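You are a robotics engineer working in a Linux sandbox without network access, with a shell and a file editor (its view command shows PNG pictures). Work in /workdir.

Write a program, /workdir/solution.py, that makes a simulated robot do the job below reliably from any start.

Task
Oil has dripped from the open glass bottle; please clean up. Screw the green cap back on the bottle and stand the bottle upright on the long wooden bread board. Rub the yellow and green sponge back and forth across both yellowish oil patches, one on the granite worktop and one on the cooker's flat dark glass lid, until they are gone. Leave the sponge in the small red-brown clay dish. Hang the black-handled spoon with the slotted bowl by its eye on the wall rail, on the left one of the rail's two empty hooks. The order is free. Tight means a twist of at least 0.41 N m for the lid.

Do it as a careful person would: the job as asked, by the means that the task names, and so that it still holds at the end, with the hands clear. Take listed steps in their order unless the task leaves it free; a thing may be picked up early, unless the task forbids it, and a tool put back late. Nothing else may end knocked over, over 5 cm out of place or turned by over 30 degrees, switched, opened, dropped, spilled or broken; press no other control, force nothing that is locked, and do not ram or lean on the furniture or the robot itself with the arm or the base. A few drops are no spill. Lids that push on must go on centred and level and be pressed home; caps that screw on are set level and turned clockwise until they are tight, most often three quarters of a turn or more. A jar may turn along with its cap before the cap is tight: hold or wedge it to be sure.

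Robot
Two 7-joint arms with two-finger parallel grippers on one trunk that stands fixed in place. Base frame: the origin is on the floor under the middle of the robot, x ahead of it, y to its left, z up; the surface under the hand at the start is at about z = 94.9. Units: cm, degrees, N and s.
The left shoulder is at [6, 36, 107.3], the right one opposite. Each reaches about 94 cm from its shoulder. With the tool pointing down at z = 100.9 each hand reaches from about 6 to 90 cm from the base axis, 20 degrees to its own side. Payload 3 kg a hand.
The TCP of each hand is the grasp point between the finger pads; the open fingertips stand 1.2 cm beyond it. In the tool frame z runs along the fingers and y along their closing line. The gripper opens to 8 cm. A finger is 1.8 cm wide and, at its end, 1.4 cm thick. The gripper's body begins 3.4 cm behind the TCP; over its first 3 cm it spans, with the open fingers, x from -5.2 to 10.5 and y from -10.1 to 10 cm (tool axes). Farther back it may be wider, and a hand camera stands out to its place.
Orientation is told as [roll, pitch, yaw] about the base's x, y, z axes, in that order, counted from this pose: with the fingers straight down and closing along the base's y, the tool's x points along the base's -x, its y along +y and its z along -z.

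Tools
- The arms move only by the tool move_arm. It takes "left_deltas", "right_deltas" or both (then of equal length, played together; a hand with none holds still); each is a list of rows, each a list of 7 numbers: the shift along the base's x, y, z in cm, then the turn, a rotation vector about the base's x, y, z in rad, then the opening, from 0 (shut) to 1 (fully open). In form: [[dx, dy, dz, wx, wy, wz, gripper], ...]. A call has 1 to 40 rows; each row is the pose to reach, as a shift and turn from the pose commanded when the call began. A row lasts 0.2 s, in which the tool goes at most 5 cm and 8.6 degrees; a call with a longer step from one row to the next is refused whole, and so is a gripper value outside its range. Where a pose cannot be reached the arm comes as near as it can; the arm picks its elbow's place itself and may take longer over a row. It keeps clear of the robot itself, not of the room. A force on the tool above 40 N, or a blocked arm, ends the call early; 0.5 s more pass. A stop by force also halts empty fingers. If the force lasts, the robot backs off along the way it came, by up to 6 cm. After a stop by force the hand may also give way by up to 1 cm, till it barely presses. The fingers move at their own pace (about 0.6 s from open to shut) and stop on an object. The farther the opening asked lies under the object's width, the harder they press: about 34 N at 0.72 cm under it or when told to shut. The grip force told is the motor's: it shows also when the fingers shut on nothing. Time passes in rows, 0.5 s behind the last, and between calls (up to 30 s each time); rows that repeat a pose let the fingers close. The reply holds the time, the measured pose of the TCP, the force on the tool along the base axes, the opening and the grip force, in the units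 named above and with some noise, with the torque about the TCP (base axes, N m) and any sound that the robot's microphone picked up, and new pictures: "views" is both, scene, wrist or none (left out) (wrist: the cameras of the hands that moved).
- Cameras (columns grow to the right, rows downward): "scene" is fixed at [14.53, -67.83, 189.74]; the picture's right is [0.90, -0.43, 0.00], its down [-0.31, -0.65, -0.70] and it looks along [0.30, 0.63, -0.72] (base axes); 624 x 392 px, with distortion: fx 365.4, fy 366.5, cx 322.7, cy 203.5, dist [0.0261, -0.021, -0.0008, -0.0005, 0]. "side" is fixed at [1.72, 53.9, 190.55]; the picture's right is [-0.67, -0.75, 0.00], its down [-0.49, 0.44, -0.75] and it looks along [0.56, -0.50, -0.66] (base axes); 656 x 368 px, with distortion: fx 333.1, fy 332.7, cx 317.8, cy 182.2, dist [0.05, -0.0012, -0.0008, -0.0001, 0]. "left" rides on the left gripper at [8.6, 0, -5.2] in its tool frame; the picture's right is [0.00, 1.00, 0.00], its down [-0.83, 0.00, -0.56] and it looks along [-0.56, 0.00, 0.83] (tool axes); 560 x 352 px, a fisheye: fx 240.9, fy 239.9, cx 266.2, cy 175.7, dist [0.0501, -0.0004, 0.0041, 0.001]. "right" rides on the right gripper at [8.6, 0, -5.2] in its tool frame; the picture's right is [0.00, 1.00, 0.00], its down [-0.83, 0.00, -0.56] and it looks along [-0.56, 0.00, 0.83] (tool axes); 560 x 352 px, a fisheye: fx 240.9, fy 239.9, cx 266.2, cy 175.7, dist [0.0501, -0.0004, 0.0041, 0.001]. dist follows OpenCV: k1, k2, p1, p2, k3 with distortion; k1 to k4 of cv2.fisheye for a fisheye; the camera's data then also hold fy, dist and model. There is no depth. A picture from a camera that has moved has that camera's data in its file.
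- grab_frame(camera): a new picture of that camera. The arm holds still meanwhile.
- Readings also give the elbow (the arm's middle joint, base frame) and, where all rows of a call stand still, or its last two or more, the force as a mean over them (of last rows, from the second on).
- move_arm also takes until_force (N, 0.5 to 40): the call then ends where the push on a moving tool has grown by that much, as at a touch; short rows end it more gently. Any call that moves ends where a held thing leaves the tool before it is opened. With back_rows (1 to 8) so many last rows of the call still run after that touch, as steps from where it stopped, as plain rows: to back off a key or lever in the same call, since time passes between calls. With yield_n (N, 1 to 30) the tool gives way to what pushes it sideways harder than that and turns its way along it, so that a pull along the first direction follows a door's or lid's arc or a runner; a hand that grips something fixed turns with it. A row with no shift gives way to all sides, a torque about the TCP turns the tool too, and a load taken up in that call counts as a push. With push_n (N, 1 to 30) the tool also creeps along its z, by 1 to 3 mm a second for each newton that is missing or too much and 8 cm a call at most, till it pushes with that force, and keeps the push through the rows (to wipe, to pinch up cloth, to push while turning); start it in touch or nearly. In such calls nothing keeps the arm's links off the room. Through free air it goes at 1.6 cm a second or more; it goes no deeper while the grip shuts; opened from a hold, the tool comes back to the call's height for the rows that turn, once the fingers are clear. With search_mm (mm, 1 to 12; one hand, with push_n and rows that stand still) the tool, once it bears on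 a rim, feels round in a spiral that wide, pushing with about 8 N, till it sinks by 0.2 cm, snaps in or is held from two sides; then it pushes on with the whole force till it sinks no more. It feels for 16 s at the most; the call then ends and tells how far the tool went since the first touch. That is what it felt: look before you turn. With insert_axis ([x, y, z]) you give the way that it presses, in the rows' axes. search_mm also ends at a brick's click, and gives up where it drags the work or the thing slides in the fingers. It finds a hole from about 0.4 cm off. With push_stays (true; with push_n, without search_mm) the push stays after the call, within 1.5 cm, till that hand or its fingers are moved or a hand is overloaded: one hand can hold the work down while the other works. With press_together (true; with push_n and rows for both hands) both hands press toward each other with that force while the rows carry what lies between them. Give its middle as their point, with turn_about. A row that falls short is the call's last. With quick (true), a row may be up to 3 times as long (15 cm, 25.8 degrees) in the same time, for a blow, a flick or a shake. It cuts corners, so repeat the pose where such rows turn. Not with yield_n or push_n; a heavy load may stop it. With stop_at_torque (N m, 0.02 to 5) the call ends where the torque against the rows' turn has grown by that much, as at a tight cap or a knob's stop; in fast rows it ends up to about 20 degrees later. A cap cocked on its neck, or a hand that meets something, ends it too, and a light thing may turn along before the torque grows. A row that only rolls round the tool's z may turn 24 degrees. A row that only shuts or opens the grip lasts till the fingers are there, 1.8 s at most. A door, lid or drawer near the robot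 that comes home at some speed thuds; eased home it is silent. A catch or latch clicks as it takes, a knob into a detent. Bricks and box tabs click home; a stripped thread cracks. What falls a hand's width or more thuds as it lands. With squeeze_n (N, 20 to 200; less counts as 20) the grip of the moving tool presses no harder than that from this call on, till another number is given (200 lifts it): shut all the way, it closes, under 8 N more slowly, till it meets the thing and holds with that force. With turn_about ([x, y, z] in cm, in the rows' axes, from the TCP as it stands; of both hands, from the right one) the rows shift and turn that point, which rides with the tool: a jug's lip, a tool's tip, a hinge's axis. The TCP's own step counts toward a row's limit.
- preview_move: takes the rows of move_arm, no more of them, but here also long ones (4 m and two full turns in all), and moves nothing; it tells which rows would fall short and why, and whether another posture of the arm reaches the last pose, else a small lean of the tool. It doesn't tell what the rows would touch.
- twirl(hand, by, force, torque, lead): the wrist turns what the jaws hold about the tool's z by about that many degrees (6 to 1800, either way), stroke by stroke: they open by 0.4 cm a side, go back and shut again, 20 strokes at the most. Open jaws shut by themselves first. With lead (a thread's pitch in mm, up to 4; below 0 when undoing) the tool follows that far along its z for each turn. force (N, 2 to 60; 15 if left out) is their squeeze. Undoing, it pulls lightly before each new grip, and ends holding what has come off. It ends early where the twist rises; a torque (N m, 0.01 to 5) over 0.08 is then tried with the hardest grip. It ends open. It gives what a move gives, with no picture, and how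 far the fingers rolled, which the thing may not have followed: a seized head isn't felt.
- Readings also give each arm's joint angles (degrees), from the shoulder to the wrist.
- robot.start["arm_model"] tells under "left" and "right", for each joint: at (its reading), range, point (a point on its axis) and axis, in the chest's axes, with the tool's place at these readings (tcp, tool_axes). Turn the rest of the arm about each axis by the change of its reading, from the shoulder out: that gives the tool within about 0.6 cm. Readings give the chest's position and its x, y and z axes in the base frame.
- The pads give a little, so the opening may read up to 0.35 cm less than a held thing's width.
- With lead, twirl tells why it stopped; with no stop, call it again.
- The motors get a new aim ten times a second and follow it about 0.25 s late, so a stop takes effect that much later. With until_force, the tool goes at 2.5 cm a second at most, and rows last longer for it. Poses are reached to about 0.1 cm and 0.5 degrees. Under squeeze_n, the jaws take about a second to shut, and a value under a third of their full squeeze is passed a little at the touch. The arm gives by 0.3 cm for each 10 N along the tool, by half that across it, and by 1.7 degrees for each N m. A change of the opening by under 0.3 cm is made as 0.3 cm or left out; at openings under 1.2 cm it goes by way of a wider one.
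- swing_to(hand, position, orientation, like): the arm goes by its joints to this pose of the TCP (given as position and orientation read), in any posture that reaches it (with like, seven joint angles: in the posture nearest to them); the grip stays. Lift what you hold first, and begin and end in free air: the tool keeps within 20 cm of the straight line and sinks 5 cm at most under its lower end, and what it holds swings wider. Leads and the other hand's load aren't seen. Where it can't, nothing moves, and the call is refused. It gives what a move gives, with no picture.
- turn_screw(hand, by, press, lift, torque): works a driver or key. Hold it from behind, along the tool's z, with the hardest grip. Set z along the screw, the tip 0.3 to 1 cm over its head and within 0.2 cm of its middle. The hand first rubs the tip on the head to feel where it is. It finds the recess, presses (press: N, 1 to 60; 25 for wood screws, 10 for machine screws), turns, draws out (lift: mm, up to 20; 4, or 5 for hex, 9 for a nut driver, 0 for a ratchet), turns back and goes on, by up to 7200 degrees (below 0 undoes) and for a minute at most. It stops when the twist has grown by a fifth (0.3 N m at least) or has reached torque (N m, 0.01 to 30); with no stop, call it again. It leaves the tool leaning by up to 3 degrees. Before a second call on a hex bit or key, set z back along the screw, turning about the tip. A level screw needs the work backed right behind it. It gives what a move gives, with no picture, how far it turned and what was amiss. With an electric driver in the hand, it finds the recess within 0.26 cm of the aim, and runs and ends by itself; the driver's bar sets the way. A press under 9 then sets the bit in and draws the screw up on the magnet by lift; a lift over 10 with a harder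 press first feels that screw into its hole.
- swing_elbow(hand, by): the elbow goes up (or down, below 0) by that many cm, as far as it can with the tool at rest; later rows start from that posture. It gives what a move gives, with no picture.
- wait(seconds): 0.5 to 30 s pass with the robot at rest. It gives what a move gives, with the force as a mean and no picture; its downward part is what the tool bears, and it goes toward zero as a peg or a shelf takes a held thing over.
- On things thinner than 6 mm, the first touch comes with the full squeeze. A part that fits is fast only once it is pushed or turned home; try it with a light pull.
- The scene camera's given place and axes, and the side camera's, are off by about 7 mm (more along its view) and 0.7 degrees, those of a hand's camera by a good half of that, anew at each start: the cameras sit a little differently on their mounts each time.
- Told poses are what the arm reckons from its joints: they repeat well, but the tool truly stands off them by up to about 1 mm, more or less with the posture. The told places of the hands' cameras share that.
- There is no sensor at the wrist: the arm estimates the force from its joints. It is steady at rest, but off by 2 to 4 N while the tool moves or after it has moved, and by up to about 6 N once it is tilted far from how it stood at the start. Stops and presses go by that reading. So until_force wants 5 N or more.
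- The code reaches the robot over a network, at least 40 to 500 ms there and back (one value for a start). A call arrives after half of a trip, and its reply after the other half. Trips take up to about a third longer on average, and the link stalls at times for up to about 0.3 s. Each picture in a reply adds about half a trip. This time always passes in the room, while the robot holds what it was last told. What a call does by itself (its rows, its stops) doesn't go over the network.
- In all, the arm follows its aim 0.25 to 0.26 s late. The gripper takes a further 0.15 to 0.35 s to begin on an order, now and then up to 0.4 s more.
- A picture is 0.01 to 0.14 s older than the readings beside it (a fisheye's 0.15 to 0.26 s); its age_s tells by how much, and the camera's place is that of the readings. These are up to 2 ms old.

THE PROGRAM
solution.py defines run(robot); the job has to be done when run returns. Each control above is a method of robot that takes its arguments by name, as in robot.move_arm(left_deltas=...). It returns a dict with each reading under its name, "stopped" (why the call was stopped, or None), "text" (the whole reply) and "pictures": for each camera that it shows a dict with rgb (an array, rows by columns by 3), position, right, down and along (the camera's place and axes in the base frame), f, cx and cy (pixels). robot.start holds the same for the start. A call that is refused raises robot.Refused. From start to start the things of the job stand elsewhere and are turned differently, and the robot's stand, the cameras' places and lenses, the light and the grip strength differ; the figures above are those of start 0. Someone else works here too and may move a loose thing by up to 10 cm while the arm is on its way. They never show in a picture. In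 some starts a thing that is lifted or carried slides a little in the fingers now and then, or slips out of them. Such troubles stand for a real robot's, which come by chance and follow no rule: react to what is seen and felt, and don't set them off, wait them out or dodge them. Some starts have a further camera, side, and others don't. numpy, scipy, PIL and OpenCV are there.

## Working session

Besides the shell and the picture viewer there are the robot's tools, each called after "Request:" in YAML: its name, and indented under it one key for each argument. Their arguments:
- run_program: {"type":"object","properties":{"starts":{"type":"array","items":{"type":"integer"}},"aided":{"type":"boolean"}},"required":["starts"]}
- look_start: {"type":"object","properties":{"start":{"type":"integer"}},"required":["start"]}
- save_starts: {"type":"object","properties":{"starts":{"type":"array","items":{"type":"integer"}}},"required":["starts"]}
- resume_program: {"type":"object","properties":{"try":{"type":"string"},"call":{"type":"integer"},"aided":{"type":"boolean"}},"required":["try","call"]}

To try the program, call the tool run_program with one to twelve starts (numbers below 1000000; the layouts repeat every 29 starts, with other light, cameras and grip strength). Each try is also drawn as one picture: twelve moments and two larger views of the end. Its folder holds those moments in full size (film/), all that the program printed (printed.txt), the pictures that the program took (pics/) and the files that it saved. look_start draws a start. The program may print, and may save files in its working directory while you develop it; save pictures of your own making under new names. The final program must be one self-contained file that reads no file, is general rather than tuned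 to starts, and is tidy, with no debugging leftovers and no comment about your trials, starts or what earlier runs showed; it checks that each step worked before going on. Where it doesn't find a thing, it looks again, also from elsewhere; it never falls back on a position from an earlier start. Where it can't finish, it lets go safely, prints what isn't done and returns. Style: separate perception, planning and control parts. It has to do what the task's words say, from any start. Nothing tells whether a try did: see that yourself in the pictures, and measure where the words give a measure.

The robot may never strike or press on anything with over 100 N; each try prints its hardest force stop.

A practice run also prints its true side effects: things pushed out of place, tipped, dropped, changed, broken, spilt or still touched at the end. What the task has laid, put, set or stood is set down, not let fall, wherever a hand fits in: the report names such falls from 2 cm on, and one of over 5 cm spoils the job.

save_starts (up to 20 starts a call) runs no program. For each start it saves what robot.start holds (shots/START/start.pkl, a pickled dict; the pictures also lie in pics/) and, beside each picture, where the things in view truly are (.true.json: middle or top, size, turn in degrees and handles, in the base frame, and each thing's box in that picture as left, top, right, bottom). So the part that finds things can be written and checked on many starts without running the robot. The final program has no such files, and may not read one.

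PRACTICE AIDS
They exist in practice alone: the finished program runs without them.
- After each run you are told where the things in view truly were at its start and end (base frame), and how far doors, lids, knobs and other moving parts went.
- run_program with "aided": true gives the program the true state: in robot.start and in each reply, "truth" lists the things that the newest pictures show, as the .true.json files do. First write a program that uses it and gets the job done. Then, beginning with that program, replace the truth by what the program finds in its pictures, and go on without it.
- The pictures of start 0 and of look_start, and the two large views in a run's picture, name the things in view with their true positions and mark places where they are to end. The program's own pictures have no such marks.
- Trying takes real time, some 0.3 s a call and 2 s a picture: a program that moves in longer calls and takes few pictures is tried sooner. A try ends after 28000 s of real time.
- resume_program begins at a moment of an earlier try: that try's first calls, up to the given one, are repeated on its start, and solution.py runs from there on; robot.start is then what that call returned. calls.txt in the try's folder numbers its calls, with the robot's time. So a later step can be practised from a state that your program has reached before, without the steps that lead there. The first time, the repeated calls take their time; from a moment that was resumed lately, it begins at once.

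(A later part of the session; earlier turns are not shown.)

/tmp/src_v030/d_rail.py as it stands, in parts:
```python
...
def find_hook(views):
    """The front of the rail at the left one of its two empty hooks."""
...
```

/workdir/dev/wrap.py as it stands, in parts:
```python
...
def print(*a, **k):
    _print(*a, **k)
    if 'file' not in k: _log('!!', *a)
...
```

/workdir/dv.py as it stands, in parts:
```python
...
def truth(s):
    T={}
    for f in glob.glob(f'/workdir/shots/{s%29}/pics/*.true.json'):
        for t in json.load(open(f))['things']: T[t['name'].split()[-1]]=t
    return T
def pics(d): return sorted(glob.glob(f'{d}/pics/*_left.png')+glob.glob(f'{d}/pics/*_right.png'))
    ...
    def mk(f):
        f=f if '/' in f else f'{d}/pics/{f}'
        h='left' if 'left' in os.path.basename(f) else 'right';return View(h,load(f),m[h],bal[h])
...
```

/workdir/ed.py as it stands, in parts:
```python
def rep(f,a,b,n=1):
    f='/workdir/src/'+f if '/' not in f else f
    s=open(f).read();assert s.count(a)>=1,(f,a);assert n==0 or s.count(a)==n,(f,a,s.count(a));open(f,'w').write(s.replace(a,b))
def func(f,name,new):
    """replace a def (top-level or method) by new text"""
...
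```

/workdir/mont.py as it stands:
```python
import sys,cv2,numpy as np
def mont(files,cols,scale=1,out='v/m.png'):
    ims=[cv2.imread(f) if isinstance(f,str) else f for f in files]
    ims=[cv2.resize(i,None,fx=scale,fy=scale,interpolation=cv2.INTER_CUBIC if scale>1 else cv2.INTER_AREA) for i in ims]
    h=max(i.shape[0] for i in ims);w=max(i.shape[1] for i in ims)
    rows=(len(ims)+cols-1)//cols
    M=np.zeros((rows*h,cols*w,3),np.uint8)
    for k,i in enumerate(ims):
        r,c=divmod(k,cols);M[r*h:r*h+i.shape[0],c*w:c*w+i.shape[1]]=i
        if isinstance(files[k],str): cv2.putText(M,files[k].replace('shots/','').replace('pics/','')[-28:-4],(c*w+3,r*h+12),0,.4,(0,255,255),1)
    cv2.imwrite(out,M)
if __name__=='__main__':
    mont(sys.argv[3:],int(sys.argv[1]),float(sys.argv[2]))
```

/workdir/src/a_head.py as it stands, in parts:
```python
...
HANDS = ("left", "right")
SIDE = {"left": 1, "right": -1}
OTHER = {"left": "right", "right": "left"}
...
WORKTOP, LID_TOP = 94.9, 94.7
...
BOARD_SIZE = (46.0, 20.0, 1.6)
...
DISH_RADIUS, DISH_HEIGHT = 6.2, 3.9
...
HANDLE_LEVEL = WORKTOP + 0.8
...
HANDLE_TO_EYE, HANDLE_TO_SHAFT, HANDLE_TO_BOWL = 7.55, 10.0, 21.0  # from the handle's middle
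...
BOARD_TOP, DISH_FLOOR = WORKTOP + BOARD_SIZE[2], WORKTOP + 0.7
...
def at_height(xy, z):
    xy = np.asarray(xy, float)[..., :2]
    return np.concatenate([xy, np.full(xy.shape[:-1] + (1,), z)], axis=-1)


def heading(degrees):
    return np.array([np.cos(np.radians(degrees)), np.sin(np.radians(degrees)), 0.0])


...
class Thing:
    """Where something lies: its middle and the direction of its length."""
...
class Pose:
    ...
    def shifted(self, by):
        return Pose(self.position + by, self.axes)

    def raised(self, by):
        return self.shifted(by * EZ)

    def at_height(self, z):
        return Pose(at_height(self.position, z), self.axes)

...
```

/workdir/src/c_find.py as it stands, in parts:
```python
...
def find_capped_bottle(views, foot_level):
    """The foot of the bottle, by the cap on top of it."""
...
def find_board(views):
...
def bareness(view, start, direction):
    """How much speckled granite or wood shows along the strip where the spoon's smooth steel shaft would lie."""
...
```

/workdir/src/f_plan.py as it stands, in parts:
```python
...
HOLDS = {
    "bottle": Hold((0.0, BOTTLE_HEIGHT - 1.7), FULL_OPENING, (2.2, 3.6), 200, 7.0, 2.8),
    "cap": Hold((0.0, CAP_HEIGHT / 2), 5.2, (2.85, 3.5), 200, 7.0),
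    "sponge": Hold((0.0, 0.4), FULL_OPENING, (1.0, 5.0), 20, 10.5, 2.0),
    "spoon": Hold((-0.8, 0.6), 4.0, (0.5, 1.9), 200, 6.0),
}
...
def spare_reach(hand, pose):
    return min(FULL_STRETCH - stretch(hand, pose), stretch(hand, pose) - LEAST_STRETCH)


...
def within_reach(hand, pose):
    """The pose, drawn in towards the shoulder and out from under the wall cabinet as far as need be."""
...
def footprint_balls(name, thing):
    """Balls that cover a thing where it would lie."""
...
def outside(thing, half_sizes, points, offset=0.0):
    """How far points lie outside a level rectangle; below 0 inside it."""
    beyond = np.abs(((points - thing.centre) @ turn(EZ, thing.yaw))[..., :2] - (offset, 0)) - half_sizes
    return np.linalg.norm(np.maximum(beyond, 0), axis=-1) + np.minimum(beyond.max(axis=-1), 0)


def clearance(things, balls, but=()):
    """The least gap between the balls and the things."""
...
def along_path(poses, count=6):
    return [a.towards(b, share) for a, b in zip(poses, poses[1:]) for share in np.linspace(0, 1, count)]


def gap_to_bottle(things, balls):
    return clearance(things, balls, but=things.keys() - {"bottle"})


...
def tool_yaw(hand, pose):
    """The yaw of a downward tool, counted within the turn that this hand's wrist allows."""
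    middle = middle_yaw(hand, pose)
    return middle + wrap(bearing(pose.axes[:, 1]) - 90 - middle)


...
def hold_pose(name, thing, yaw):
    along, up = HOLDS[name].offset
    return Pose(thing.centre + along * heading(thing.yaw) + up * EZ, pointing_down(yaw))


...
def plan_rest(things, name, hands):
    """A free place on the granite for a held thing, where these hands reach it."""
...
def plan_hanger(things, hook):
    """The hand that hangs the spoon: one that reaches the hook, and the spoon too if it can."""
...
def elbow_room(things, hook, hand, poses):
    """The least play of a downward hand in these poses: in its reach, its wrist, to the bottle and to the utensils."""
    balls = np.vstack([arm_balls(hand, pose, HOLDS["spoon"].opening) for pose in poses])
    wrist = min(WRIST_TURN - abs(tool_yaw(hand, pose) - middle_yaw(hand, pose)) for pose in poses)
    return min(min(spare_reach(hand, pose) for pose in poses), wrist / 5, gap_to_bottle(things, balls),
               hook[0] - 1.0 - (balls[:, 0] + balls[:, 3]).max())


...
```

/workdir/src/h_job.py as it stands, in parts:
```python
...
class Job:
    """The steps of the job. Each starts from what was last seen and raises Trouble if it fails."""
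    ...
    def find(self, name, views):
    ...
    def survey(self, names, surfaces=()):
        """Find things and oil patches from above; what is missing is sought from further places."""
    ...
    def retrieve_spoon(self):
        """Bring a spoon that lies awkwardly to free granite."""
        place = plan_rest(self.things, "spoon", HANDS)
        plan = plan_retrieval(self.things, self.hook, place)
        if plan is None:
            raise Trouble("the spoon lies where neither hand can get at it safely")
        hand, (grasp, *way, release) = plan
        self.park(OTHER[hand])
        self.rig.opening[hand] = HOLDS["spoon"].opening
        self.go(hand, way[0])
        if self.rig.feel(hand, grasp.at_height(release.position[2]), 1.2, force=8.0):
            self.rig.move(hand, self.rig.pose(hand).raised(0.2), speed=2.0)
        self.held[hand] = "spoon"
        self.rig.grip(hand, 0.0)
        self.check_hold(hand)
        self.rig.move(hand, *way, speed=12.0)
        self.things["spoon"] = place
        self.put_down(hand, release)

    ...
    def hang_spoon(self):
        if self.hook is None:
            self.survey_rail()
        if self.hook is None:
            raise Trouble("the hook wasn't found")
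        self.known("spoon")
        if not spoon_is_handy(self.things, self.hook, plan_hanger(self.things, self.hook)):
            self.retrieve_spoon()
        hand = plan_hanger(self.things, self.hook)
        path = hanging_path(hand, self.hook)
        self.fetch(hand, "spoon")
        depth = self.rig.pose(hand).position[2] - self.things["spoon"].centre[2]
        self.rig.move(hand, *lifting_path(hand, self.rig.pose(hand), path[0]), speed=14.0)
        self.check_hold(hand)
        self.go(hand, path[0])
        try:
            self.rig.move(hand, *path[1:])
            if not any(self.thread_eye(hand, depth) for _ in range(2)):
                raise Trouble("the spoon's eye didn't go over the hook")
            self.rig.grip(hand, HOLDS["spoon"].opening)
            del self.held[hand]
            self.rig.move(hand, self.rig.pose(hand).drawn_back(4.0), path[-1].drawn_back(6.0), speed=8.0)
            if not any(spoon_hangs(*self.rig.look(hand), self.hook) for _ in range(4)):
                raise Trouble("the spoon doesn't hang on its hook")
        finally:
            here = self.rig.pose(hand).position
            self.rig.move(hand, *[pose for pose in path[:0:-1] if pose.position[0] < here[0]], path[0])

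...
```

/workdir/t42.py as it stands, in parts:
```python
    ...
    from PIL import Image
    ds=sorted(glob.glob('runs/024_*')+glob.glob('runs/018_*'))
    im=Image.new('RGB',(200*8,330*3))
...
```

```bash
cd /workdir; python3 - <<'E'
from ed import rep,func
func('f_plan.py','spoon_is_handy','''
def spine(spoon):
    return spoon.centre + np.linspace(-HANDLE_TO_EYE, HANDLE_TO_BOWL, 20)[:, None] * heading(spoon.yaw)


def spoon_is_handy(things, hook):
    """Whether the spoon lies flat on the granite, where the hand that fetches it gets at the handle."""
    spoon, hand = things["spoon"], plan_hanger(things, hook)
    if "board" in things and outside(things["board"], np.divide(BOARD_SIZE[:2], 2), spine(spoon)).min() < 0:
        return False
    taker = hand if spare_reach(hand, hold_pose("spoon", spoon, 0)) >= 0 else OTHER[hand]
    grasp = hold_pose("spoon", spoon, spoon.yaw)
    return elbow_room(things, hook, taker, [grasp, within_reach(taker, grasp.raised(HOLDS["spoon"].hover))]) > -0.6
''')
func('f_plan.py','plan_retrieval','''
def plan_retrieval(things, hook):
    """A hand that gets at the spoon somewhere, its way to free granite and the spoon's place there; or None."""
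    spoon, level = things["spoon"], WORKTOP + DISH_HEIGHT + 3.5
    handy_yaw = -60 * SIDE[plan_hanger(things, hook)]

    def option(hand, along, flip, y):
        def lying(yaw):
            return Thing(np.array([42.0, y, HANDLE_LEVEL]) - HANDLE_TO_SHAFT * heading(yaw), yaw)

        def holding(thing):
            return hold_pose("spoon", thing, thing.yaw + flip).shifted(along * heading(thing.yaw))

        place = lying(handy_yaw)
        yaws = np.linspace(tool_yaw(hand, holding(spoon)), tool_yaw(hand, holding(place)), 5) - flip
        stages = [spoon] + [lying(yaw) for yaw in yaws]
        way = [holding(spoon), *(holding(stage).at_height(level) for stage in stages), holding(place)]
        swept = np.vstack([np.linspace(spine(a), spine(b), 8) for a, b in zip(stages, stages[1:])]).reshape(-1, 3)
        room = min(elbow_room(things, hook, hand, along_path(way)), gap_to_bottle(things, np.insert(swept, 3, 1.0, 1)),
                   clearance(things, footprint_balls("spoon", place), but=["spoon", "oil"]) + 2.0)
        return min(room, 2.5) - along / 100 - np.ptp(yaws) / 1000, (hand, way, place)

    choices = itertools.product(HANDS, (0.0, 4.0, HANDLE_TO_SHAFT, 15.0), (0, 180), (0.0, 10.0))
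    room, plan = max((option(*choice) for choice in choices), key=lambda rated: rated[0])
    return plan if room > -0.8 else None
''')
rep('h_job.py','''        place = plan_rest(self.things, "spoon", HANDS)
        plan = plan_retrieval(self.things, self.hook, place)''','''        plan = plan_retrieval(self.things, self.hook)''')
rep('h_job.py','hand, (grasp, *way, release) = plan','hand, (grasp, *way, release), place = plan')
rep('h_job.py','spoon_is_handy(self.things, self.hook, plan_hanger(self.things, self.hook))','spoon_is_handy(self.things, self.hook)')
E
cat > t45.py <<'E'
from dv import *
things=dict(board=Thing(np.array([70,-3.5,96.2]),-89),dish=Thing(np.array([44.3,44.9,98.5])),bottle=Thing(np.array([70,8.2,96.5])),spoon=Thing(np.array([81.9,-6.83,97.3]),-158.8));hook=np.array([84.7,-8,142.6])
t=time.time();h,w,pl=plan_retrieval(things,hook);print(h,pl,time.time()-t,elbow_room(things,hook,h,along_path(w)))
for p in w: print(p.position,tool_yaw(h,p))
things['spoon']=pl;print(spoon_is_handy(things,hook),plan_hanger(things,hook))
d='runs/030_start937514';vs,mk=survey(d);P=pics(d)
print(find_hook([mk(f) for f in P[10:14]]))
print([ (os.path.basename(f),find_capped_bottle([mk(f)],BOARD_TOP)) for f in P[20:27]])
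E
python3 t45.py
```

```text
right Thing(centre=array([37.  , -8.66, 95.7 ]), yaw=60) 0.21753215789794922 4.780407567536187
[ 68.66 -11.97  97.9 ] 201.2
[ 68.66 -11.97 102.3 ] 201.2
[ 38.08  -1.52 102.3 ] 201.2
[ 37.93   1.02 102.3 ] 165.89999999999998
[ 39.27   3.19 102.3 ] 130.59999999999994
[ 41.61   4.18 102.3 ] 95.29999999999998
[ 44.1    3.64 102.3 ] 59.99999999999997
[44.1   3.64 96.3 ] 59.99999999999997
True right
[ 85.07  -8.05 142.53]
[('054_right.png', None), ('059_right.png', None), ('071_right.png', Thing(centre=array([69.75,  8.04, 96.5 ]), yaw=np.float64(45.87165442544465))), ('079_right.png', Thing(centre=array([69.61,  8.  , 96.5 ]), yaw=np.float64(26.512703092202198))), ('081_right.png', None), ('121_left.png', None), ('121_right.png', None)]
```

```bash
cd /workdir; cat > t46.py <<'E'
from dv import *
class R: start=None
ds=sorted(glob.glob('runs/01[258]_*')+glob.glob('runs/024_*')+glob.glob('runs/030_*'))[int(sys.argv[1])::2]
worst=[]
for d in ds:
    n=int(d.split('start')[1]);T=truth(n);vs,mk=survey(d)
    j=Job(R());j.things=dict(board=find_board(vs));sp=j.find('spoon',vs)
    e=sp.centre-(np.array(T['spoon']['centre'])-[8.25,0,0])
    b=np.median([p for p in ([bareness(x,sp.centre,w*heading(sp.yaw)) for w in (1,-1)] for x in vs) if None not in p],axis=0)
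    o=outside(j.things['board'],(23,10),spine(sp)).min()
    worst.append((np.abs(e).max(),abs(sp.yaw),b[0]/b[1],-o))
print(len(worst),np.max(worst,axis=0))
E
(python3 t46.py 0 > /tmp/a.txt 2>&1; python3 fake.py x $(seq 0 14) >> /tmp/a.txt 2>&1 ) & (python3 t46.py 1 > /tmp/b.txt 2>&1;  python3 fake.py x $(seq 15 28) >> /tmp/b.txt 2>&1); wait; cat /tmp/a.txt /tmp/b.txt | cut -c1-170
```

```text
30 [ 0.32  0.66  0.51 -3.44]
0  [] t363 calls 135 margin 15 bottle [ 0. 10.] 3.4 left bottle/bottle_held | 6.0 right bottle/set_cap_on [] 2s
1  [] t395 calls 147 margin 15 bottle [-0. 12.] 3.4 left bottle/bottle_held | 6.0 right bottle/set_cap_on [] 3s
2  [] t361 calls 135 margin 20 bottle [-0. 12.] 3.4 left bottle/bottle_held | 6.0 right bottle/set_cap_on [] 2s
3  [] t395 calls 147 margin 11 bottle [-0. 10.] 3.4 left bottle/bottle_held | 3.0 right _spoon [] 3s
4  [] t364 calls 135 margin 14 bottle [-0. 12.] 3.4 left bottle/bottle_held | 6.0 right bottle/set_cap_on [] 2s
5  [] t364 calls 135 margin 24 bottle [-0. 12.] 3.7 left bottle/bottle_held | 6.0 right bottle/set_cap_on [] 2s
6  [] t362 calls 135 margin 13 bottle [-0. 12.] 3.7 left bottle/bottle_held | 5.9 right _spoon [] 2s
7  [] t361 calls 135 margin 10 bottle [-0. 12.] 3.4 left bottle/bottle_held | 6.0 right bottle/set_cap_on [] 2s
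8  [] t361 calls 135 margin 11 bottle [-0. 10.] 3.4 left bottle/bottle_held | 3.0 right _spoon [] 2s
9  [] t362 calls 136 margin 16 bottle [-0. 12.] 3.4 left bottle/bottle_held | 6.0 right bottle/set_cap_on [] 2s
10  [] t394 calls 147 margin 6 bottle [-0. 12.] 3.4 left bottle/bottle_held | 4.6 left _patches/fetch/take/hover_over/go [] 2s
11  [] t363 calls 135 margin 23 bottle [-0. 12.] 3.4 left bottle/bottle_held | 6.0 right bottle/set_cap_on [] 2s
12  [] t364 calls 135 margin 14 bottle [-0. 12.] 3.4 left bottle/bottle_held | 6.0 right bottle/set_cap_on [] 2s
13  [] t362 calls 135 margin 7 bottle [-0. 12.] 3.7 left bottle/bottle_held | 2.9 left _round [] 2s
14  [] t361 calls 135 margin 20 bottle [ 1. 14.] 3.2 right bottle/go | 6.0 right bottle/set_cap_on [] 2s
30 [ 0.39  0.61  0.44 -3.42]
15  [] t362 calls 135 margin 13 bottle [-0. 10.] 3.4 left bottle/bottle_held | 3.0 right _spoon [] 2s
16  [] t397 calls 147 margin 18 bottle [ 1. 14.] 3.5 right bottle/go | 6.0 right bottle/set_cap_on [] 3s
17  [] t354 calls 135 margin 4 bottle [ -4. -18.] 3.4 left bottle/bottle_held | 6.0 right bottle/set_cap_on [] 2s
18  [] t393 calls 147 margin 15 bottle [-0. 10.] 3.4 left bottle/bottle_held | 3.0 right _spoon [] 3s
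19  [] t357 calls 135 margin 22 bottle [ -4. -18.] 3.4 left bottle/bottle_held | 3.7 left _round [] 2s
20  [] t396 calls 147 margin 16 bottle [-0. 12.] 3.4 left bottle/bottle_held | 5.5 left _patches/fetch/take/hover_over/go [] 3s
21  [] t394 calls 147 margin 13 bottle [-0. 10.] 3.4 left bottle/bottle_held | 3.0 right _spoon [] 3s
22  [] t360 calls 135 margin 22 bottle [ 0. 12.] 2.6 right bottle/go | 6.0 right bottle/set_cap_on [] 2s
23  [] t354 calls 135 margin 21 bottle [ -4. -18.] 3.7 left bottle/bottle_held | 6.0 right bottle/set_cap_on [] 2s
24  [] t394 calls 147 margin 15 bottle [-0. 10.] 3.4 left bottle/bottle_held | 6.0 right bottle/set_cap_on [] 2s
25  [] t357 calls 136 margin 22 bottle [  0. -17.] 3.4 left bottle/bottle_held | 5.3 left _round [] 2s
26  [] t365 calls 136 margin 14 bottle [-0. 12.] 3.4 left bottle/bottle_held | 6.0 right bottle/set_cap_on [] 2s
27  [] t364 calls 135 margin 18 bottle [-0. 12.] 3.4 left bottle/bottle_held | 1.7 left _round [] 2s
28  [] t359 calls 135 margin 9 bottle [-0. 10.] 3.4 left bottle/bottle_held | 3.0 right _spoon [] 2s
```

```bash
cd /workdir; ls; ls dev src; wc -l src/*; cat build.sh; cat mkshift.py; cat dev/t_shift.py; cat dev/wrap.py
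```

```text
__pycache__
build.sh
dev
dv.py
ed.py
fake.py
fuzz.py
lg.sh
mkshift.py
mont.py
mounts.pkl
pics
qd.py
rb.py
runs
shots
solution.py
src
start0
summ.py
t1.py
t10.py
t11.py
t12.py
t13.py
t14.py
t15.py
t16.py
t17.py
t18.py
t19.py
t2.py
t20.py
t21.py
t22.py
t23.py
t24.py
t25.py
t26.py
t27.py
t28.py
t29.py
t3.py
t30.py
t31.py
t32.py
t33.py
t34.py
t35.py
t36.py
t37.py
t38.py
t39.py
t4.py
t40.py
t41.py
t42.py
t43.py
t44.py
t45.py
t46.py
t5.py
t6.py
t7.py
t8.py
t9.py
v
dev:
base0.py
e1.py
e2.py
e3.py
e4.py
kin0.py
shove.py
t_carry.py
t_carry2.py
t_carry3.py
t_carry4.py
t_shift.py
t_sponge.py
t_swing.py
wrap.py

src:
a_head.py
b_view.py
c_find.py
d_rail.py
e_held.py
f_plan.py
g_rig.py
h_job.py
  185 src/a_head.py
  119 src/b_view.py
  368 src/c_find.py
   56 src/d_rail.py
   43 src/e_held.py
  385 src/f_plan.py
  118 src/g_rig.py
  505 src/h_job.py
 1779 total
#!/bin/bash
cd /workdir; cat src/*.py > solution.py; [ "$1" = final ] || cat dev/wrap.py >> solution.py; python3 -m py_compile solution.py && wc -l solution.py
from dv import *
d,lift=sys.argv[1],sys.argv[2];survey('runs/'+d);m,b=pickle.load(open('v/runs_%s_cal.pkl'%d,'rb'))
import re
p=re.search(r'plan_final_place \(\((\[.*?\])',open('runs/%s/log.txt'%d).read())[1]
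os.system('./build.sh; cat dev/t_shift.py >> solution.py')
open('solution.py','a').write('CAL=[{h:np.array(v) for h,v in x.items()} for x in %r]\nPLACE=%s\nLIFT=%s\n'%([{h:v.tolist() for h,v in x.items()} for x in (m,b)],p,lift))


def run(robot):
    import pickle
    j = Job(_Proxy(robot)); r = j.rig; r.opening.update(left=0.0, right=5.2); j.cap_state = 'tight'
    r.mount, r.balance = CAL
    def tell(tag):
        r.play({h: [r.pose(h)] * 3 for h in HANDS}, views='both')
        _print(tag, r.pose('left').position, r.pose('left').axes[:, 2], r.width('left'), r.reading['left_force'], [(t['name'][-6:], t['centre'], t.get('tilt')) for t in r.reading['truth'] if t['name'] in ('lid', 'screw-top oil bottle')])
    place = Thing(np.array(PLACE)); goal = holder_path(place)[-1]; j.things['board'] = Thing(np.array(PLACE) - (0, 10, 0), 90)
    r.move('left', r.pose('left').raised(LIFT), goal.raised(LIFT), speed=10.0)
    tell('moved'); j.things['bottle'] = place
    r.feel('left', goal.raised(-0.4), 0.7); tell('down')
    j.right_bottle(); tell('righted')
    r.grip('left', 8.0); tell('open'); r.move('left', r.pose('left').drawn_back(8), speed=10); tell('back')


# ---- development logging ----
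import traceback as _tb, time as _time
np.set_printoptions(precision=2, suppress=True, linewidth=250)
def _log(*a):
    with open('log.txt', 'a') as f: print(*a, file=f)
class _Proxy:
    def __init__(s, r): s.r = r; s.start = r.start; s.Refused = r.Refused; s.n = 0; s.T = {}; s.truth(r.start)
    def truth(s, r):
        for t in r.get('truth') or []:
            if not any(k in t['name'] for k in ('bottle', 'sponge', 'dish', 'board', 'slotted', 'lid')) or 'rail' in t['name']: continue
            c = np.array(list(t.get('centre', t.get('top'))) + [t.get('tilt', 0) / 10, t.get('yaw', 0) / 30])
            if t['name'] not in s.T or np.abs(c - s.T[t['name']]).max() > 0.15:
                s.T[t['name']] = c; _log('      T', t['name'].split()[-1], c[:3], 'tilt', t.get('tilt'), 'yaw', t.get('yaw'))
    def __getattr__(s, name):
        def f(**k):
            w = '/'.join(x.name for x in _tb.extract_stack() if x.name in dir(Job) + dir(Rig) and x.name not in ('do', 'attempt', 'play', 'call'))
            s.n += 1
            try: r = getattr(s.r, name)(**k)
            except Exception as e: _log(s.n, w, 'REFUSED', e); raise
            hs = [h for h in HANDS if h + '_deltas' in k or k.get('hand') == h]
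            for h in hs:
                _log(s.n, 't%.1f' % r['time'], w, h[0].upper(), r[h + '_position'], r[h + '_orientation'], 'F', r[h + '_force'], 'M', r[h + '_ft_torque'], 'w', r[h + '_grip_width'], r[h + '_grasp_force'], 'q', np.round(r[h + '_joint angles']).astype(int), r['stopped'] or '', r.get('fingers rolled', ''))
            if 'search_mm' in k or name == 'twirl' or 'sound' in r['text'] or 'heard' in r['text']: _log('   >>', ' | '.join(l for l in r['text'].split('\n') if not l.startswith(('left_', 'right_', 'chest', 'time'))))
            s.truth(r)
            return r
        return f
def _spy(name):
    g = globals()[name]
    def f(*a, **k):
        globals()['DBG'] = None; t = _time.process_time(); r = g(*a, **k); o = r
        if name == 'find_patch' and r is not None: o = (r.mean(0), np.ptp(r, axis=0))
        if isinstance(r, Thing): o = (r.centre, round(float(r.yaw), 1))
        d = globals()['DBG']
        if d is not None and name == 'find_patch': d = d[1]
        _log('    =', name, str(o).replace('array', ''), '' if d is None else str(d).replace('array', '').replace('np.float64', ''), '%.1fs' % (_time.process_time() - t)); return r
    globals()[name] = f
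for _n in [n for n in list(globals()) if n.startswith(('find_', 'calibrate_', 'plan_')) and n != 'plan_grasp'] + ['oil_left', 'spoon_hangs', 'cap_in_hand', 'eye_in_hand']: _spy(_n)
_run = run
_print = print
def print(*a, **k):
    _print(*a, **k)
    if 'file' not in k: _log('!!', *a)
def run(robot):
    try:
        j = Job(_Proxy(robot)); print(j.do())
        j.park('left')
        for p in j.patches.values():
            j.go('right', Pose(p.mean(0) + (0, 3, 14), DOWN)); j.rig.look('right')
    except Exception: _log(_tb.format_exc()); raise
```

```bash
cd /workdir; cat src/h_job.py | sed -n 1,420p
```

```text
# ======================================================================================
# Control: the job
# ======================================================================================

ATTEMPTS = 7
CAP_TORQUES = (0.6, 0.55, 0.5)  # N m; the later ones serve if a grip slips under the first
OPENING_IN_DISH = 6.9
THINGS = ("board", "dish", "bottle", "cap", "sponge", "spoon")
SURFACES = {"granite": False, "cooker lid": True}


class Job:
    """The steps of the job. Each starts from what was last seen and raises Trouble if it fails."""

    def __init__(self, robot):
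        self.rig = Rig(robot)
        self.calibrated = False
        self.things = {}
        self.held = {}
        self.hook = None
        self.patches = {}
        self.wiped = set()
        self.cap_state = "off"

    # ---------------------------------------------------------------------------- looking

    def views_from(self, stations):
        views = []
        for station in stations:
            self.rig.move_both(station)
            views += self.rig.look(*HANDS)
        return views

    def support_under(self, place):
        """The level of what bears a thing at this place."""
        board, dish = self.things.get("board"), self.things.get("dish")
        if board and outside(board, np.divide(BOARD_SIZE[:2], 2), place) < 0:
            return BOARD_TOP
        return DISH_FLOOR if dish and distance(place[:2], dish.centre[:2]) < DISH_RADIUS else WORKTOP

    def find_spoon_anywhere(self, views):
        spoon = find_spoon(views, BOARD_TOP)
        if spoon and self.support_under(spoon.centre + HANDLE_TO_SHAFT * heading(spoon.yaw)) == BOARD_TOP:
            return spoon
        return find_spoon(views, WORKTOP)

    def find(self, name, views):
        known = self.things.get(name)
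        if name == "spoon":
            return find_spoon(views, WORKTOP, known) if len(views) == 1 else self.find_spoon_anywhere(views)
        if name not in ("bottle", "sponge"):
            return {"board": find_board, "dish": find_dish, "cap": find_cap}[name](views)
        finder = find_sponge if name == "sponge" else find_bottle if self.cap_state == "off" else find_capped_bottle
        level = self.support_under(known.centre) if known else WORKTOP
        thing = finder(views, level)
        if thing and self.support_under(thing.centre) != level:
            return finder(views, self.support_under(thing.centre))
        return thing

    def survey(self, names, surfaces=()):
        """Find things and oil patches from above; what is missing is sought from further places."""
        names, surfaces, views = list(names), list(surfaces), []
        self.rig.get_ready()
        for stations in (WORKTOP_VIEWS, FURTHER_WORKTOP_VIEWS):
            views += self.views_from(stations)
            if not self.calibrated:
                self.rig.calibrate(views)
                self.calibrated = True
            found = {name: self.find(name, views) for name in names}
            self.things.update({name: thing for name, thing in found.items() if thing})
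            names = [name for name in names if not found[name]]
            found = {surface: find_patch(views, SURFACES[surface]) for surface in surfaces}
            self.patches.update({surface: patch for surface, patch in found.items() if patch is not None})
            surfaces = [surface for surface in surfaces if found[surface] is None]
            if not names and not surfaces:
                break
        if "granite" in self.patches:
            self.things["oil"] = Thing(self.patches["granite"].mean(axis=0))
        self.rig.get_ready()
        return views

    def survey_rail(self):
        views = []
        for stations in (RAIL_VIEWS, FURTHER_RAIL_VIEWS):
            views += self.views_from(stations)
            self.hook = find_hook(views)
            if self.hook is not None:
                break
        self.rig.get_ready()

    def known(self, name):
        if name not in self.things:
            raise Trouble(f"the {name} wasn't found")
        return self.things[name]

    def look_again(self, hand, name):
        """Find a thing anew with one camera; whether it is still where it was thought to be."""
        before, thing = self.known(name), self.find(name, self.rig.look(hand))
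        if thing is None:
            raise Trouble(f"the {name} isn't where it was")
        self.things[name] = thing
        turned = name in ("sponge", "spoon") and abs(wrap(thing.yaw - before.yaw, 180)) > 8
        return distance(thing.centre, before.centre) < 1.2 and not turned

    # --------------------------------------------------------------------------- handling

    def go(self, hand, goal):
        """Take a downward hand to a pose in free air."""
        start, goal = self.rig.pose(hand), within_reach(hand, goal)
        self.rig.move(hand, *route(self.things, hand, start, goal, self.held.values()))

    def park(self, hand):
        if distance(self.rig.pose(hand).position, PARKED[hand].position) > 2.0:
            self.go(hand, PARKED[hand])

    def holds(self, hand):
        least, most = HOLDS[self.held[hand]].widths
        return least < self.rig.width(hand) < most

    def check_hold(self, hand):
        if not self.holds(hand):
            raise Trouble(f"the {self.held[hand]} isn't in the {hand} hand as it should be")

    def opening_for(self, name):
        return OPENING_IN_DISH if self.support_under(self.known(name).centre) == DISH_FLOOR else HOLDS[name].opening

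    def hover_over(self, hand, name):
        """Bring the open hand over a thing, following it till a close look shows it in place."""
        self.rig.opening[hand] = self.opening_for(name)
        self.park(OTHER[hand])
        for _ in range(4):
            hover = within_reach(hand, plan_grasp(self.things, hand, name).raised(HOLDS[name].hover))
            if gap_to_bottle(self.things, arm_balls(hand, hover, HOLDS[name].opening)) < -1.5:
                raise Trouble(f"the bottle stands in the way to the {name}")
            self.go(hand, hover)
            if self.look_again(hand, name):
                return
        raise Trouble(f"the {name} is somewhere else at each look")

    def take(self, hand, name):
        self.hover_over(hand, name)
        grasp = plan_grasp(self.things, hand, name)
        if spare_reach(hand, grasp) < -0.6:
            raise Trouble(f"the {name} is out of the {hand} hand's reach")
        self.rig.move(hand, grasp.raised(3.0), speed=10.0)
        self.rig.feel(hand, grasp, 2.5, force=9.0)
        if distance(self.rig.pose(hand).position, grasp.position) > 0.8:
            raise Trouble(f"the fingers met something on their way round the {name}")
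        self.held[hand] = name
        self.rig.grip(hand, 0.0, HOLDS[name].squeeze)
        self.check_hold(hand)

    def carry(self, hand, place):
        """Take the held thing, low, to above a place; the tool's pose with which it would rest there."""
        name, tool = self.held[hand], self.rig.pose(hand)
        goal = hold_pose(name, place, place.yaw)
        level = goal.position[2] - self.support_under(place.centre) + WORKTOP + carry_height(self.things, name, place)
        above_goal = within_reach(hand, goal.at_height(level))
        self.rig.move(hand, *route(self.things, hand, tool, above_goal, set(PRISMS) - {"bottle"} | {name}), speed=14.0)
        self.things[name] = place
        self.check_hold(hand)
        return goal

    def put_down(self, hand, goal):
        """Lower the held thing till it is borne, let go and rise."""
        name = self.held[hand]
        self.rig.move(hand, goal.raised(HOLDS[name].headroom), speed=10.0)
        if not self.rig.feel(hand, goal.raised(-1.0), 1.0):
            raise Trouble(f"nothing bears the {name}")
        self.check_hold(hand)
        if name == "bottle":
            self.rig.grip(hand, self.rig.width(hand) + 1.0)
        in_dish = self.support_under(goal.position) == DISH_FLOOR
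        self.rig.grip(hand, OPENING_IN_DISH if in_dish else HOLDS[name].opening)
        del self.held[hand]
        self.rig.move(hand, goal.raised(3.0), within_reach(hand, goal.raised(HOLDS[name].hover)), speed=12.0)

    def lay_aside(self, hand, hands):
        self.put_down(hand, self.carry(hand, plan_rest(self.things, self.held[hand], hands)))

    def fetch(self, hand, name):
        """Take a thing; if it lies too far off, the other hand brings it nearer first."""
        if spare_reach(hand, hold_pose(name, self.known(name), 0).raised(3.0 * (name == "bottle"))) < 0:
            self.take(OTHER[hand], name)
            self.lay_aside(OTHER[hand], HANDS)
        self.take(hand, name)

    def carry_onto(self, hand, support, plan):
        """Carry the held thing to its planned place on the board or the dish, wherever that now stands."""
        for _ in range(3):
            goal = self.carry(hand, plan(self.things))
            before = self.things[support]
            seen = find_past_load(*self.rig.look(hand), support, before)
            if seen is None:
                break
            if distance(seen.centre, before.centre) < 1.3:
                return goal
            self.things[support] = seen
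        raise Trouble(f"the {support} isn't where it was")

    def let_go(self, hand):
        """Set down what the hand holds, open it and take it out of the way."""
        if hand in self.held and self.holds(hand):
            with suppress(Trouble):
                self.lay_aside(hand, [hand])
        if hand in self.held and self.rig.width(hand) > 0.3:
            for _ in range(3):
                if self.rig.feel(hand, self.rig.pose(hand).at_height(WORKTOP + FINGERTIP), 2.5):
                    break
        self.held.pop(hand, None)
        if self.rig.opening[hand] == 0.0:
            self.rig.grip(hand, min(self.rig.width(hand) + 4.5, FULL_OPENING))
        self.go(hand, PARKED[hand])

    # ------------------------------------------------------------------------- the bottle

    def stand_bottle_on_board(self):
        self.known("board")
        self.fetch("right", "bottle")
        self.put_down("right", self.carry_onto("right", "board", plan_capping_place))
        if not self.look_again("right", "bottle"):
            raise Trouble("the bottle doesn't stand where it was set down")

    @contextmanager
    def bottle_held(self):
        """The left hand grips the bottle's body, while the right hand watches from above."""
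        try:
            self.go("left", holder_path(self.things["bottle"])[0])
            self.rig.opening["left"] = FULL_OPENING
            self.rig.move("left", *holder_path(self.things["bottle"])[1:3])
            if not self.look_again("right", "bottle"):
                raise Trouble("the bottle has moved")
            grip = holder_path(self.things["bottle"])[-1]
            self.rig.move("left", grip.drawn_back(5.0), speed=12.0)
            if self.rig.feel("left", grip, 2.5, force=9.0):
                raise Trouble("the fingers met the bottle on their way round it")
            self.rig.grip("left", 0.0)
            if abs(self.rig.width("left") - 2 * BOTTLE_RADIUS) > 0.6:
                raise Trouble("the left hand missed the bottle")
            yield
        finally:
            tool = self.rig.pose("left")
            if self.rig.opening["left"] == 0.0:
                self.rig.grip("left", FULL_OPENING)
            self.rig.move("left", tool.drawn_back(8.0), speed=10.0)
            clear = tool.drawn_back(20.0).at_height(BOARD_TOP + 20.5)
            self.rig.move("left", clear, holder_path(self.things["bottle"])[0])

    def set_cap_on(self, depth, gripped):
        """Centre the held cap on the bottle's mouth and lower it onto the thread."""
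        (view,), tool = self.rig.look("right"), self.rig.pose("right")
        bottle, rim = self.find("bottle", [view]), cap_in_hand(view, tool, depth)
        if bottle is None or rim is None or distance(rim, gripped) > 0.35:
            raise Trouble("the cap has slid in the fingers")
        self.things["bottle"] = bottle
        on_mouth = Pose(bottle.centre + BOTTLE_HEIGHT * EZ - DOWN @ rim, DOWN)
        self.rig.move("right", on_mouth.raised(0.6), speed=5.0)
        self.rig.feel("right", on_mouth.raised(-1.6), 0.7)
        if self.rig.pose("right").position[2] > on_mouth.position[2] - 0.45:
            self.rig.play({"right": [self.rig.pose("right")] * 2}, push_n=8, search_mm=5)
        self.check_hold("right")
        if not 0.45 < on_mouth.position[2] - self.rig.pose("right").position[2] < 1.5:
            raise Trouble("the cap didn't go onto the bottle's mouth")
        del self.held["right"], self.things["cap"]
        self.cap_state = "on"

    def tighten_cap(self):
        for torque in CAP_TORQUES:
            stopped = self.rig.call("twirl", hand="right", by=720, force=30, torque=torque, lead=3)["stopped"]
            self.rig.opening["right"] = HOLDS["cap"].opening
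            if stopped and "rose to the torque" in stopped:
                self.cap_state = "tight"
                return
        raise Trouble("the cap didn't get tight")

    def right_bottle(self):
        """See from above whether the bottle has come to lean in the left hand, and if so tip it upright."""
        self.things["bottle"] = Thing(at_height(self.rig.pose("left").position, BOARD_TOP))
        self.go("right", watcher_pose(self.things["bottle"]))
        for _ in range(3):
            self.look_again("right", "bottle")
            top = self.things["bottle"].centre + BOTTLE_HEIGHT * EZ
            lean, upright = plan_righting(self.rig.pose("left"), self.rig.width("left"), top)
            if abs(lean) < 4:
                return
            self.rig.move("left", upright, speed=2.0)

    def shift_bottle(self, place):
        """With the left hand's grip, stand the bottle at another place on the board."""
        goal = holder_path(place)[-1]
        self.park("right")
        try:
            self.rig.move("left", self.rig.pose("left").raised(1.0), goal.raised(1.0), speed=10.0)
            self.rig.feel("left", goal.raised(-0.4), 0.7)
        finally:
            self.right_bottle()

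    def check_bottle(self):
        """See from above that the bottle stands."""
        self.park("left")
        self.go("right", watcher_pose(self.known("bottle")))
        self.look_again("right", "bottle")

    def cap_bottle(self):
        if self.cap_state == "off":
            self.known("cap")
            if distance(self.known("bottle").centre, plan_capping_place(self.things).centre) > 3.0:
                self.stand_bottle_on_board()
            else:
                self.hover_over("right", "bottle")
            self.fetch("right", "cap")
            (view,), tool = self.rig.look("right"), self.rig.pose("right")
            depth = tool.position[2] - self.things["cap"].centre[2] + CAP_HEIGHT / 2
            gripped = cap_in_hand(view, tool, depth)
            if gripped is None or abs(gripped[0]) > 0.6:
                raise Trouble("the cap isn't in the middle of the fingers")
        self.go("right", (watcher_pose if self.cap_state == "tight" else capper_pose)(self.things["bottle"]))
        self.look_again("right", "bottle")
        with self.bottle_held():
            try:
                if self.cap_state == "off":
                    self.set_cap_on(depth, gripped)
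                elif self.cap_state == "on":
                    self.look_again("right", "bottle")
                    self.rig.move("right", capper_pose(self.things["bottle"]).raised(-3.5), speed=4.0)
                if self.cap_state == "on":
                    self.tighten_cap()
            finally:
                tool, level = self.rig.pose("right"), capper_pose(self.things["bottle"]).position[2]
                self.rig.move("right", tool.at_height(max(level, tool.position[2])), speed=8.0)
            place = plan_final_place(self.things, self.hook)
            if distance(place.centre, self.things["bottle"].centre) > 1.0:
                self.shift_bottle(place)
        self.check_bottle()
        if distance(place.centre, self.things["bottle"].centre) > 2.5:
            raise Trouble("the bottle has come to stand beside its place")

    # ------------------------------------------------------------------------- the sponge

    def keep_fingertips_clear(self, surface_level, grip_level):
        """Rubbing works the sponge up between the fingers: grip it anew before they reach the surface."""
        tool = self.rig.pose("right")
        if tool.position[2] < surface_level + FINGERTIP + 0.3:
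            self.rig.grip("right", FULL_OPENING)
            self.rig.move("right", tool.raised(2.0), speed=6.0)
            self.rig.move("right", tool.at_height(grip_level), speed=4.0)
            self.rig.grip("right", 0.0, HOLDS["sponge"].squeeze)
            self.check_hold("right")

    def rub(self, patch):
        place = Thing(patch.mean(axis=0) + SPONGE_SIZE[2] / 2 * EZ)
        goal = self.carry("right", place)
        self.rig.move("right", goal.raised(1.0), speed=10.0)
        if not self.rig.feel("right", goal.raised(-1.3), 1.0):
            raise Trouble("the sponge didn't meet the surface")
        self.check_hold("right")
        for ends in rubbing_strokes(patch):
            self.keep_fingertips_clear(patch[0, 2], goal.position[2] + 0.15)
            z = self.rig.pose("right").position[2]
            self.rig.move("right", *(Pose(at_height(end, z), goal.axes) for end in ends), speed=15.0, push_n=7)
            self.things["sponge"] = Thing(at_height(ends[-1], place.centre[2]))
            self.check_hold("right")

    def wipe_patches(self):
        oily = [surface for surface in reversed(SURFACES) if surface in self.patches and surface not in self.wiped]
        if oily:
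            self.fetch("right", "sponge")
            for surface in oily:
                self.rub(self.patches[surface])
            self.lay_aside("right", HANDS)
            self.go("right", READY["right"])
            views = self.survey(["dish", "sponge"])
            self.wiped.update(name for name in oily if oil_left(views, self.patches[name], SURFACES[name]) < 0.5)
        for surface in SURFACES:
            if surface not in self.wiped:
                state = "isn't gone" if surface in self.patches else "wasn't found"
                raise Trouble(f"the oil on the {surface} {state}")

    def sponge_is_stowed(self):
        off = self.known("sponge").centre - plan_sponge_place(self.things).centre
        return np.linalg.norm(off) < 2.0 and abs(off[2]) < 0.5

    def stow_sponge(self):
        self.known("dish")
        if self.sponge_is_stowed():
            self.hover_over("left", "sponge")
        if not self.sponge_is_stowed():
            self.fetch("left", "sponge")
            self.put_down("left", self.carry_onto("left", "dish", plan_sponge_place))
            self.look_again("left", "sponge")
        if not self.sponge_is_stowed():
            raise Trouble("the sponge doesn't lie flat in the dish")

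    # -------------------------------------------------------------------------- the spoon

    def retrieve_spoon(self):
        """Bring a spoon that lies awkwardly to free granite."""
        plan = plan_retrieval(self.things, self.hook)
        if plan is None:
            raise Trouble("the spoon lies where neither hand can get at it safely")
        hand, (grasp, *way, release), place = plan
        self.park(OTHER[hand])
        self.rig.opening[hand] = HOLDS["spoon"].opening
        self.go(hand, way[0])
        if self.rig.feel(hand, grasp.at_height(release.position[2]), 1.2, force=8.0):
            self.rig.move(hand, self.rig.pose(hand).raised(0.2), speed=2.0)
        self.held[hand] = "spoon"
        self.rig.grip(hand, 0.0)
        self.check_hold(hand)
        self.rig.move(hand, *way, speed=12.0)
        self.things["spoon"] = place
        self.put_down(hand, release)

    def thread_eye(self, hand, depth):
        """Pass the eye over the hook's tip and lower it into the crook; whether the hook bears it."""
        (view,), tool = self.rig.look(hand), self.rig.pose(hand)
        eye = eye_in_hand(view, tool, depth)
        if eye is None or abs(eye[2] - depth) > 1.3:
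            raise Trouble("the spoon has turned in the fingers")
        tip, crook = self.hook + HOOK_TIP, self.hook + HOOK_CROOK
```

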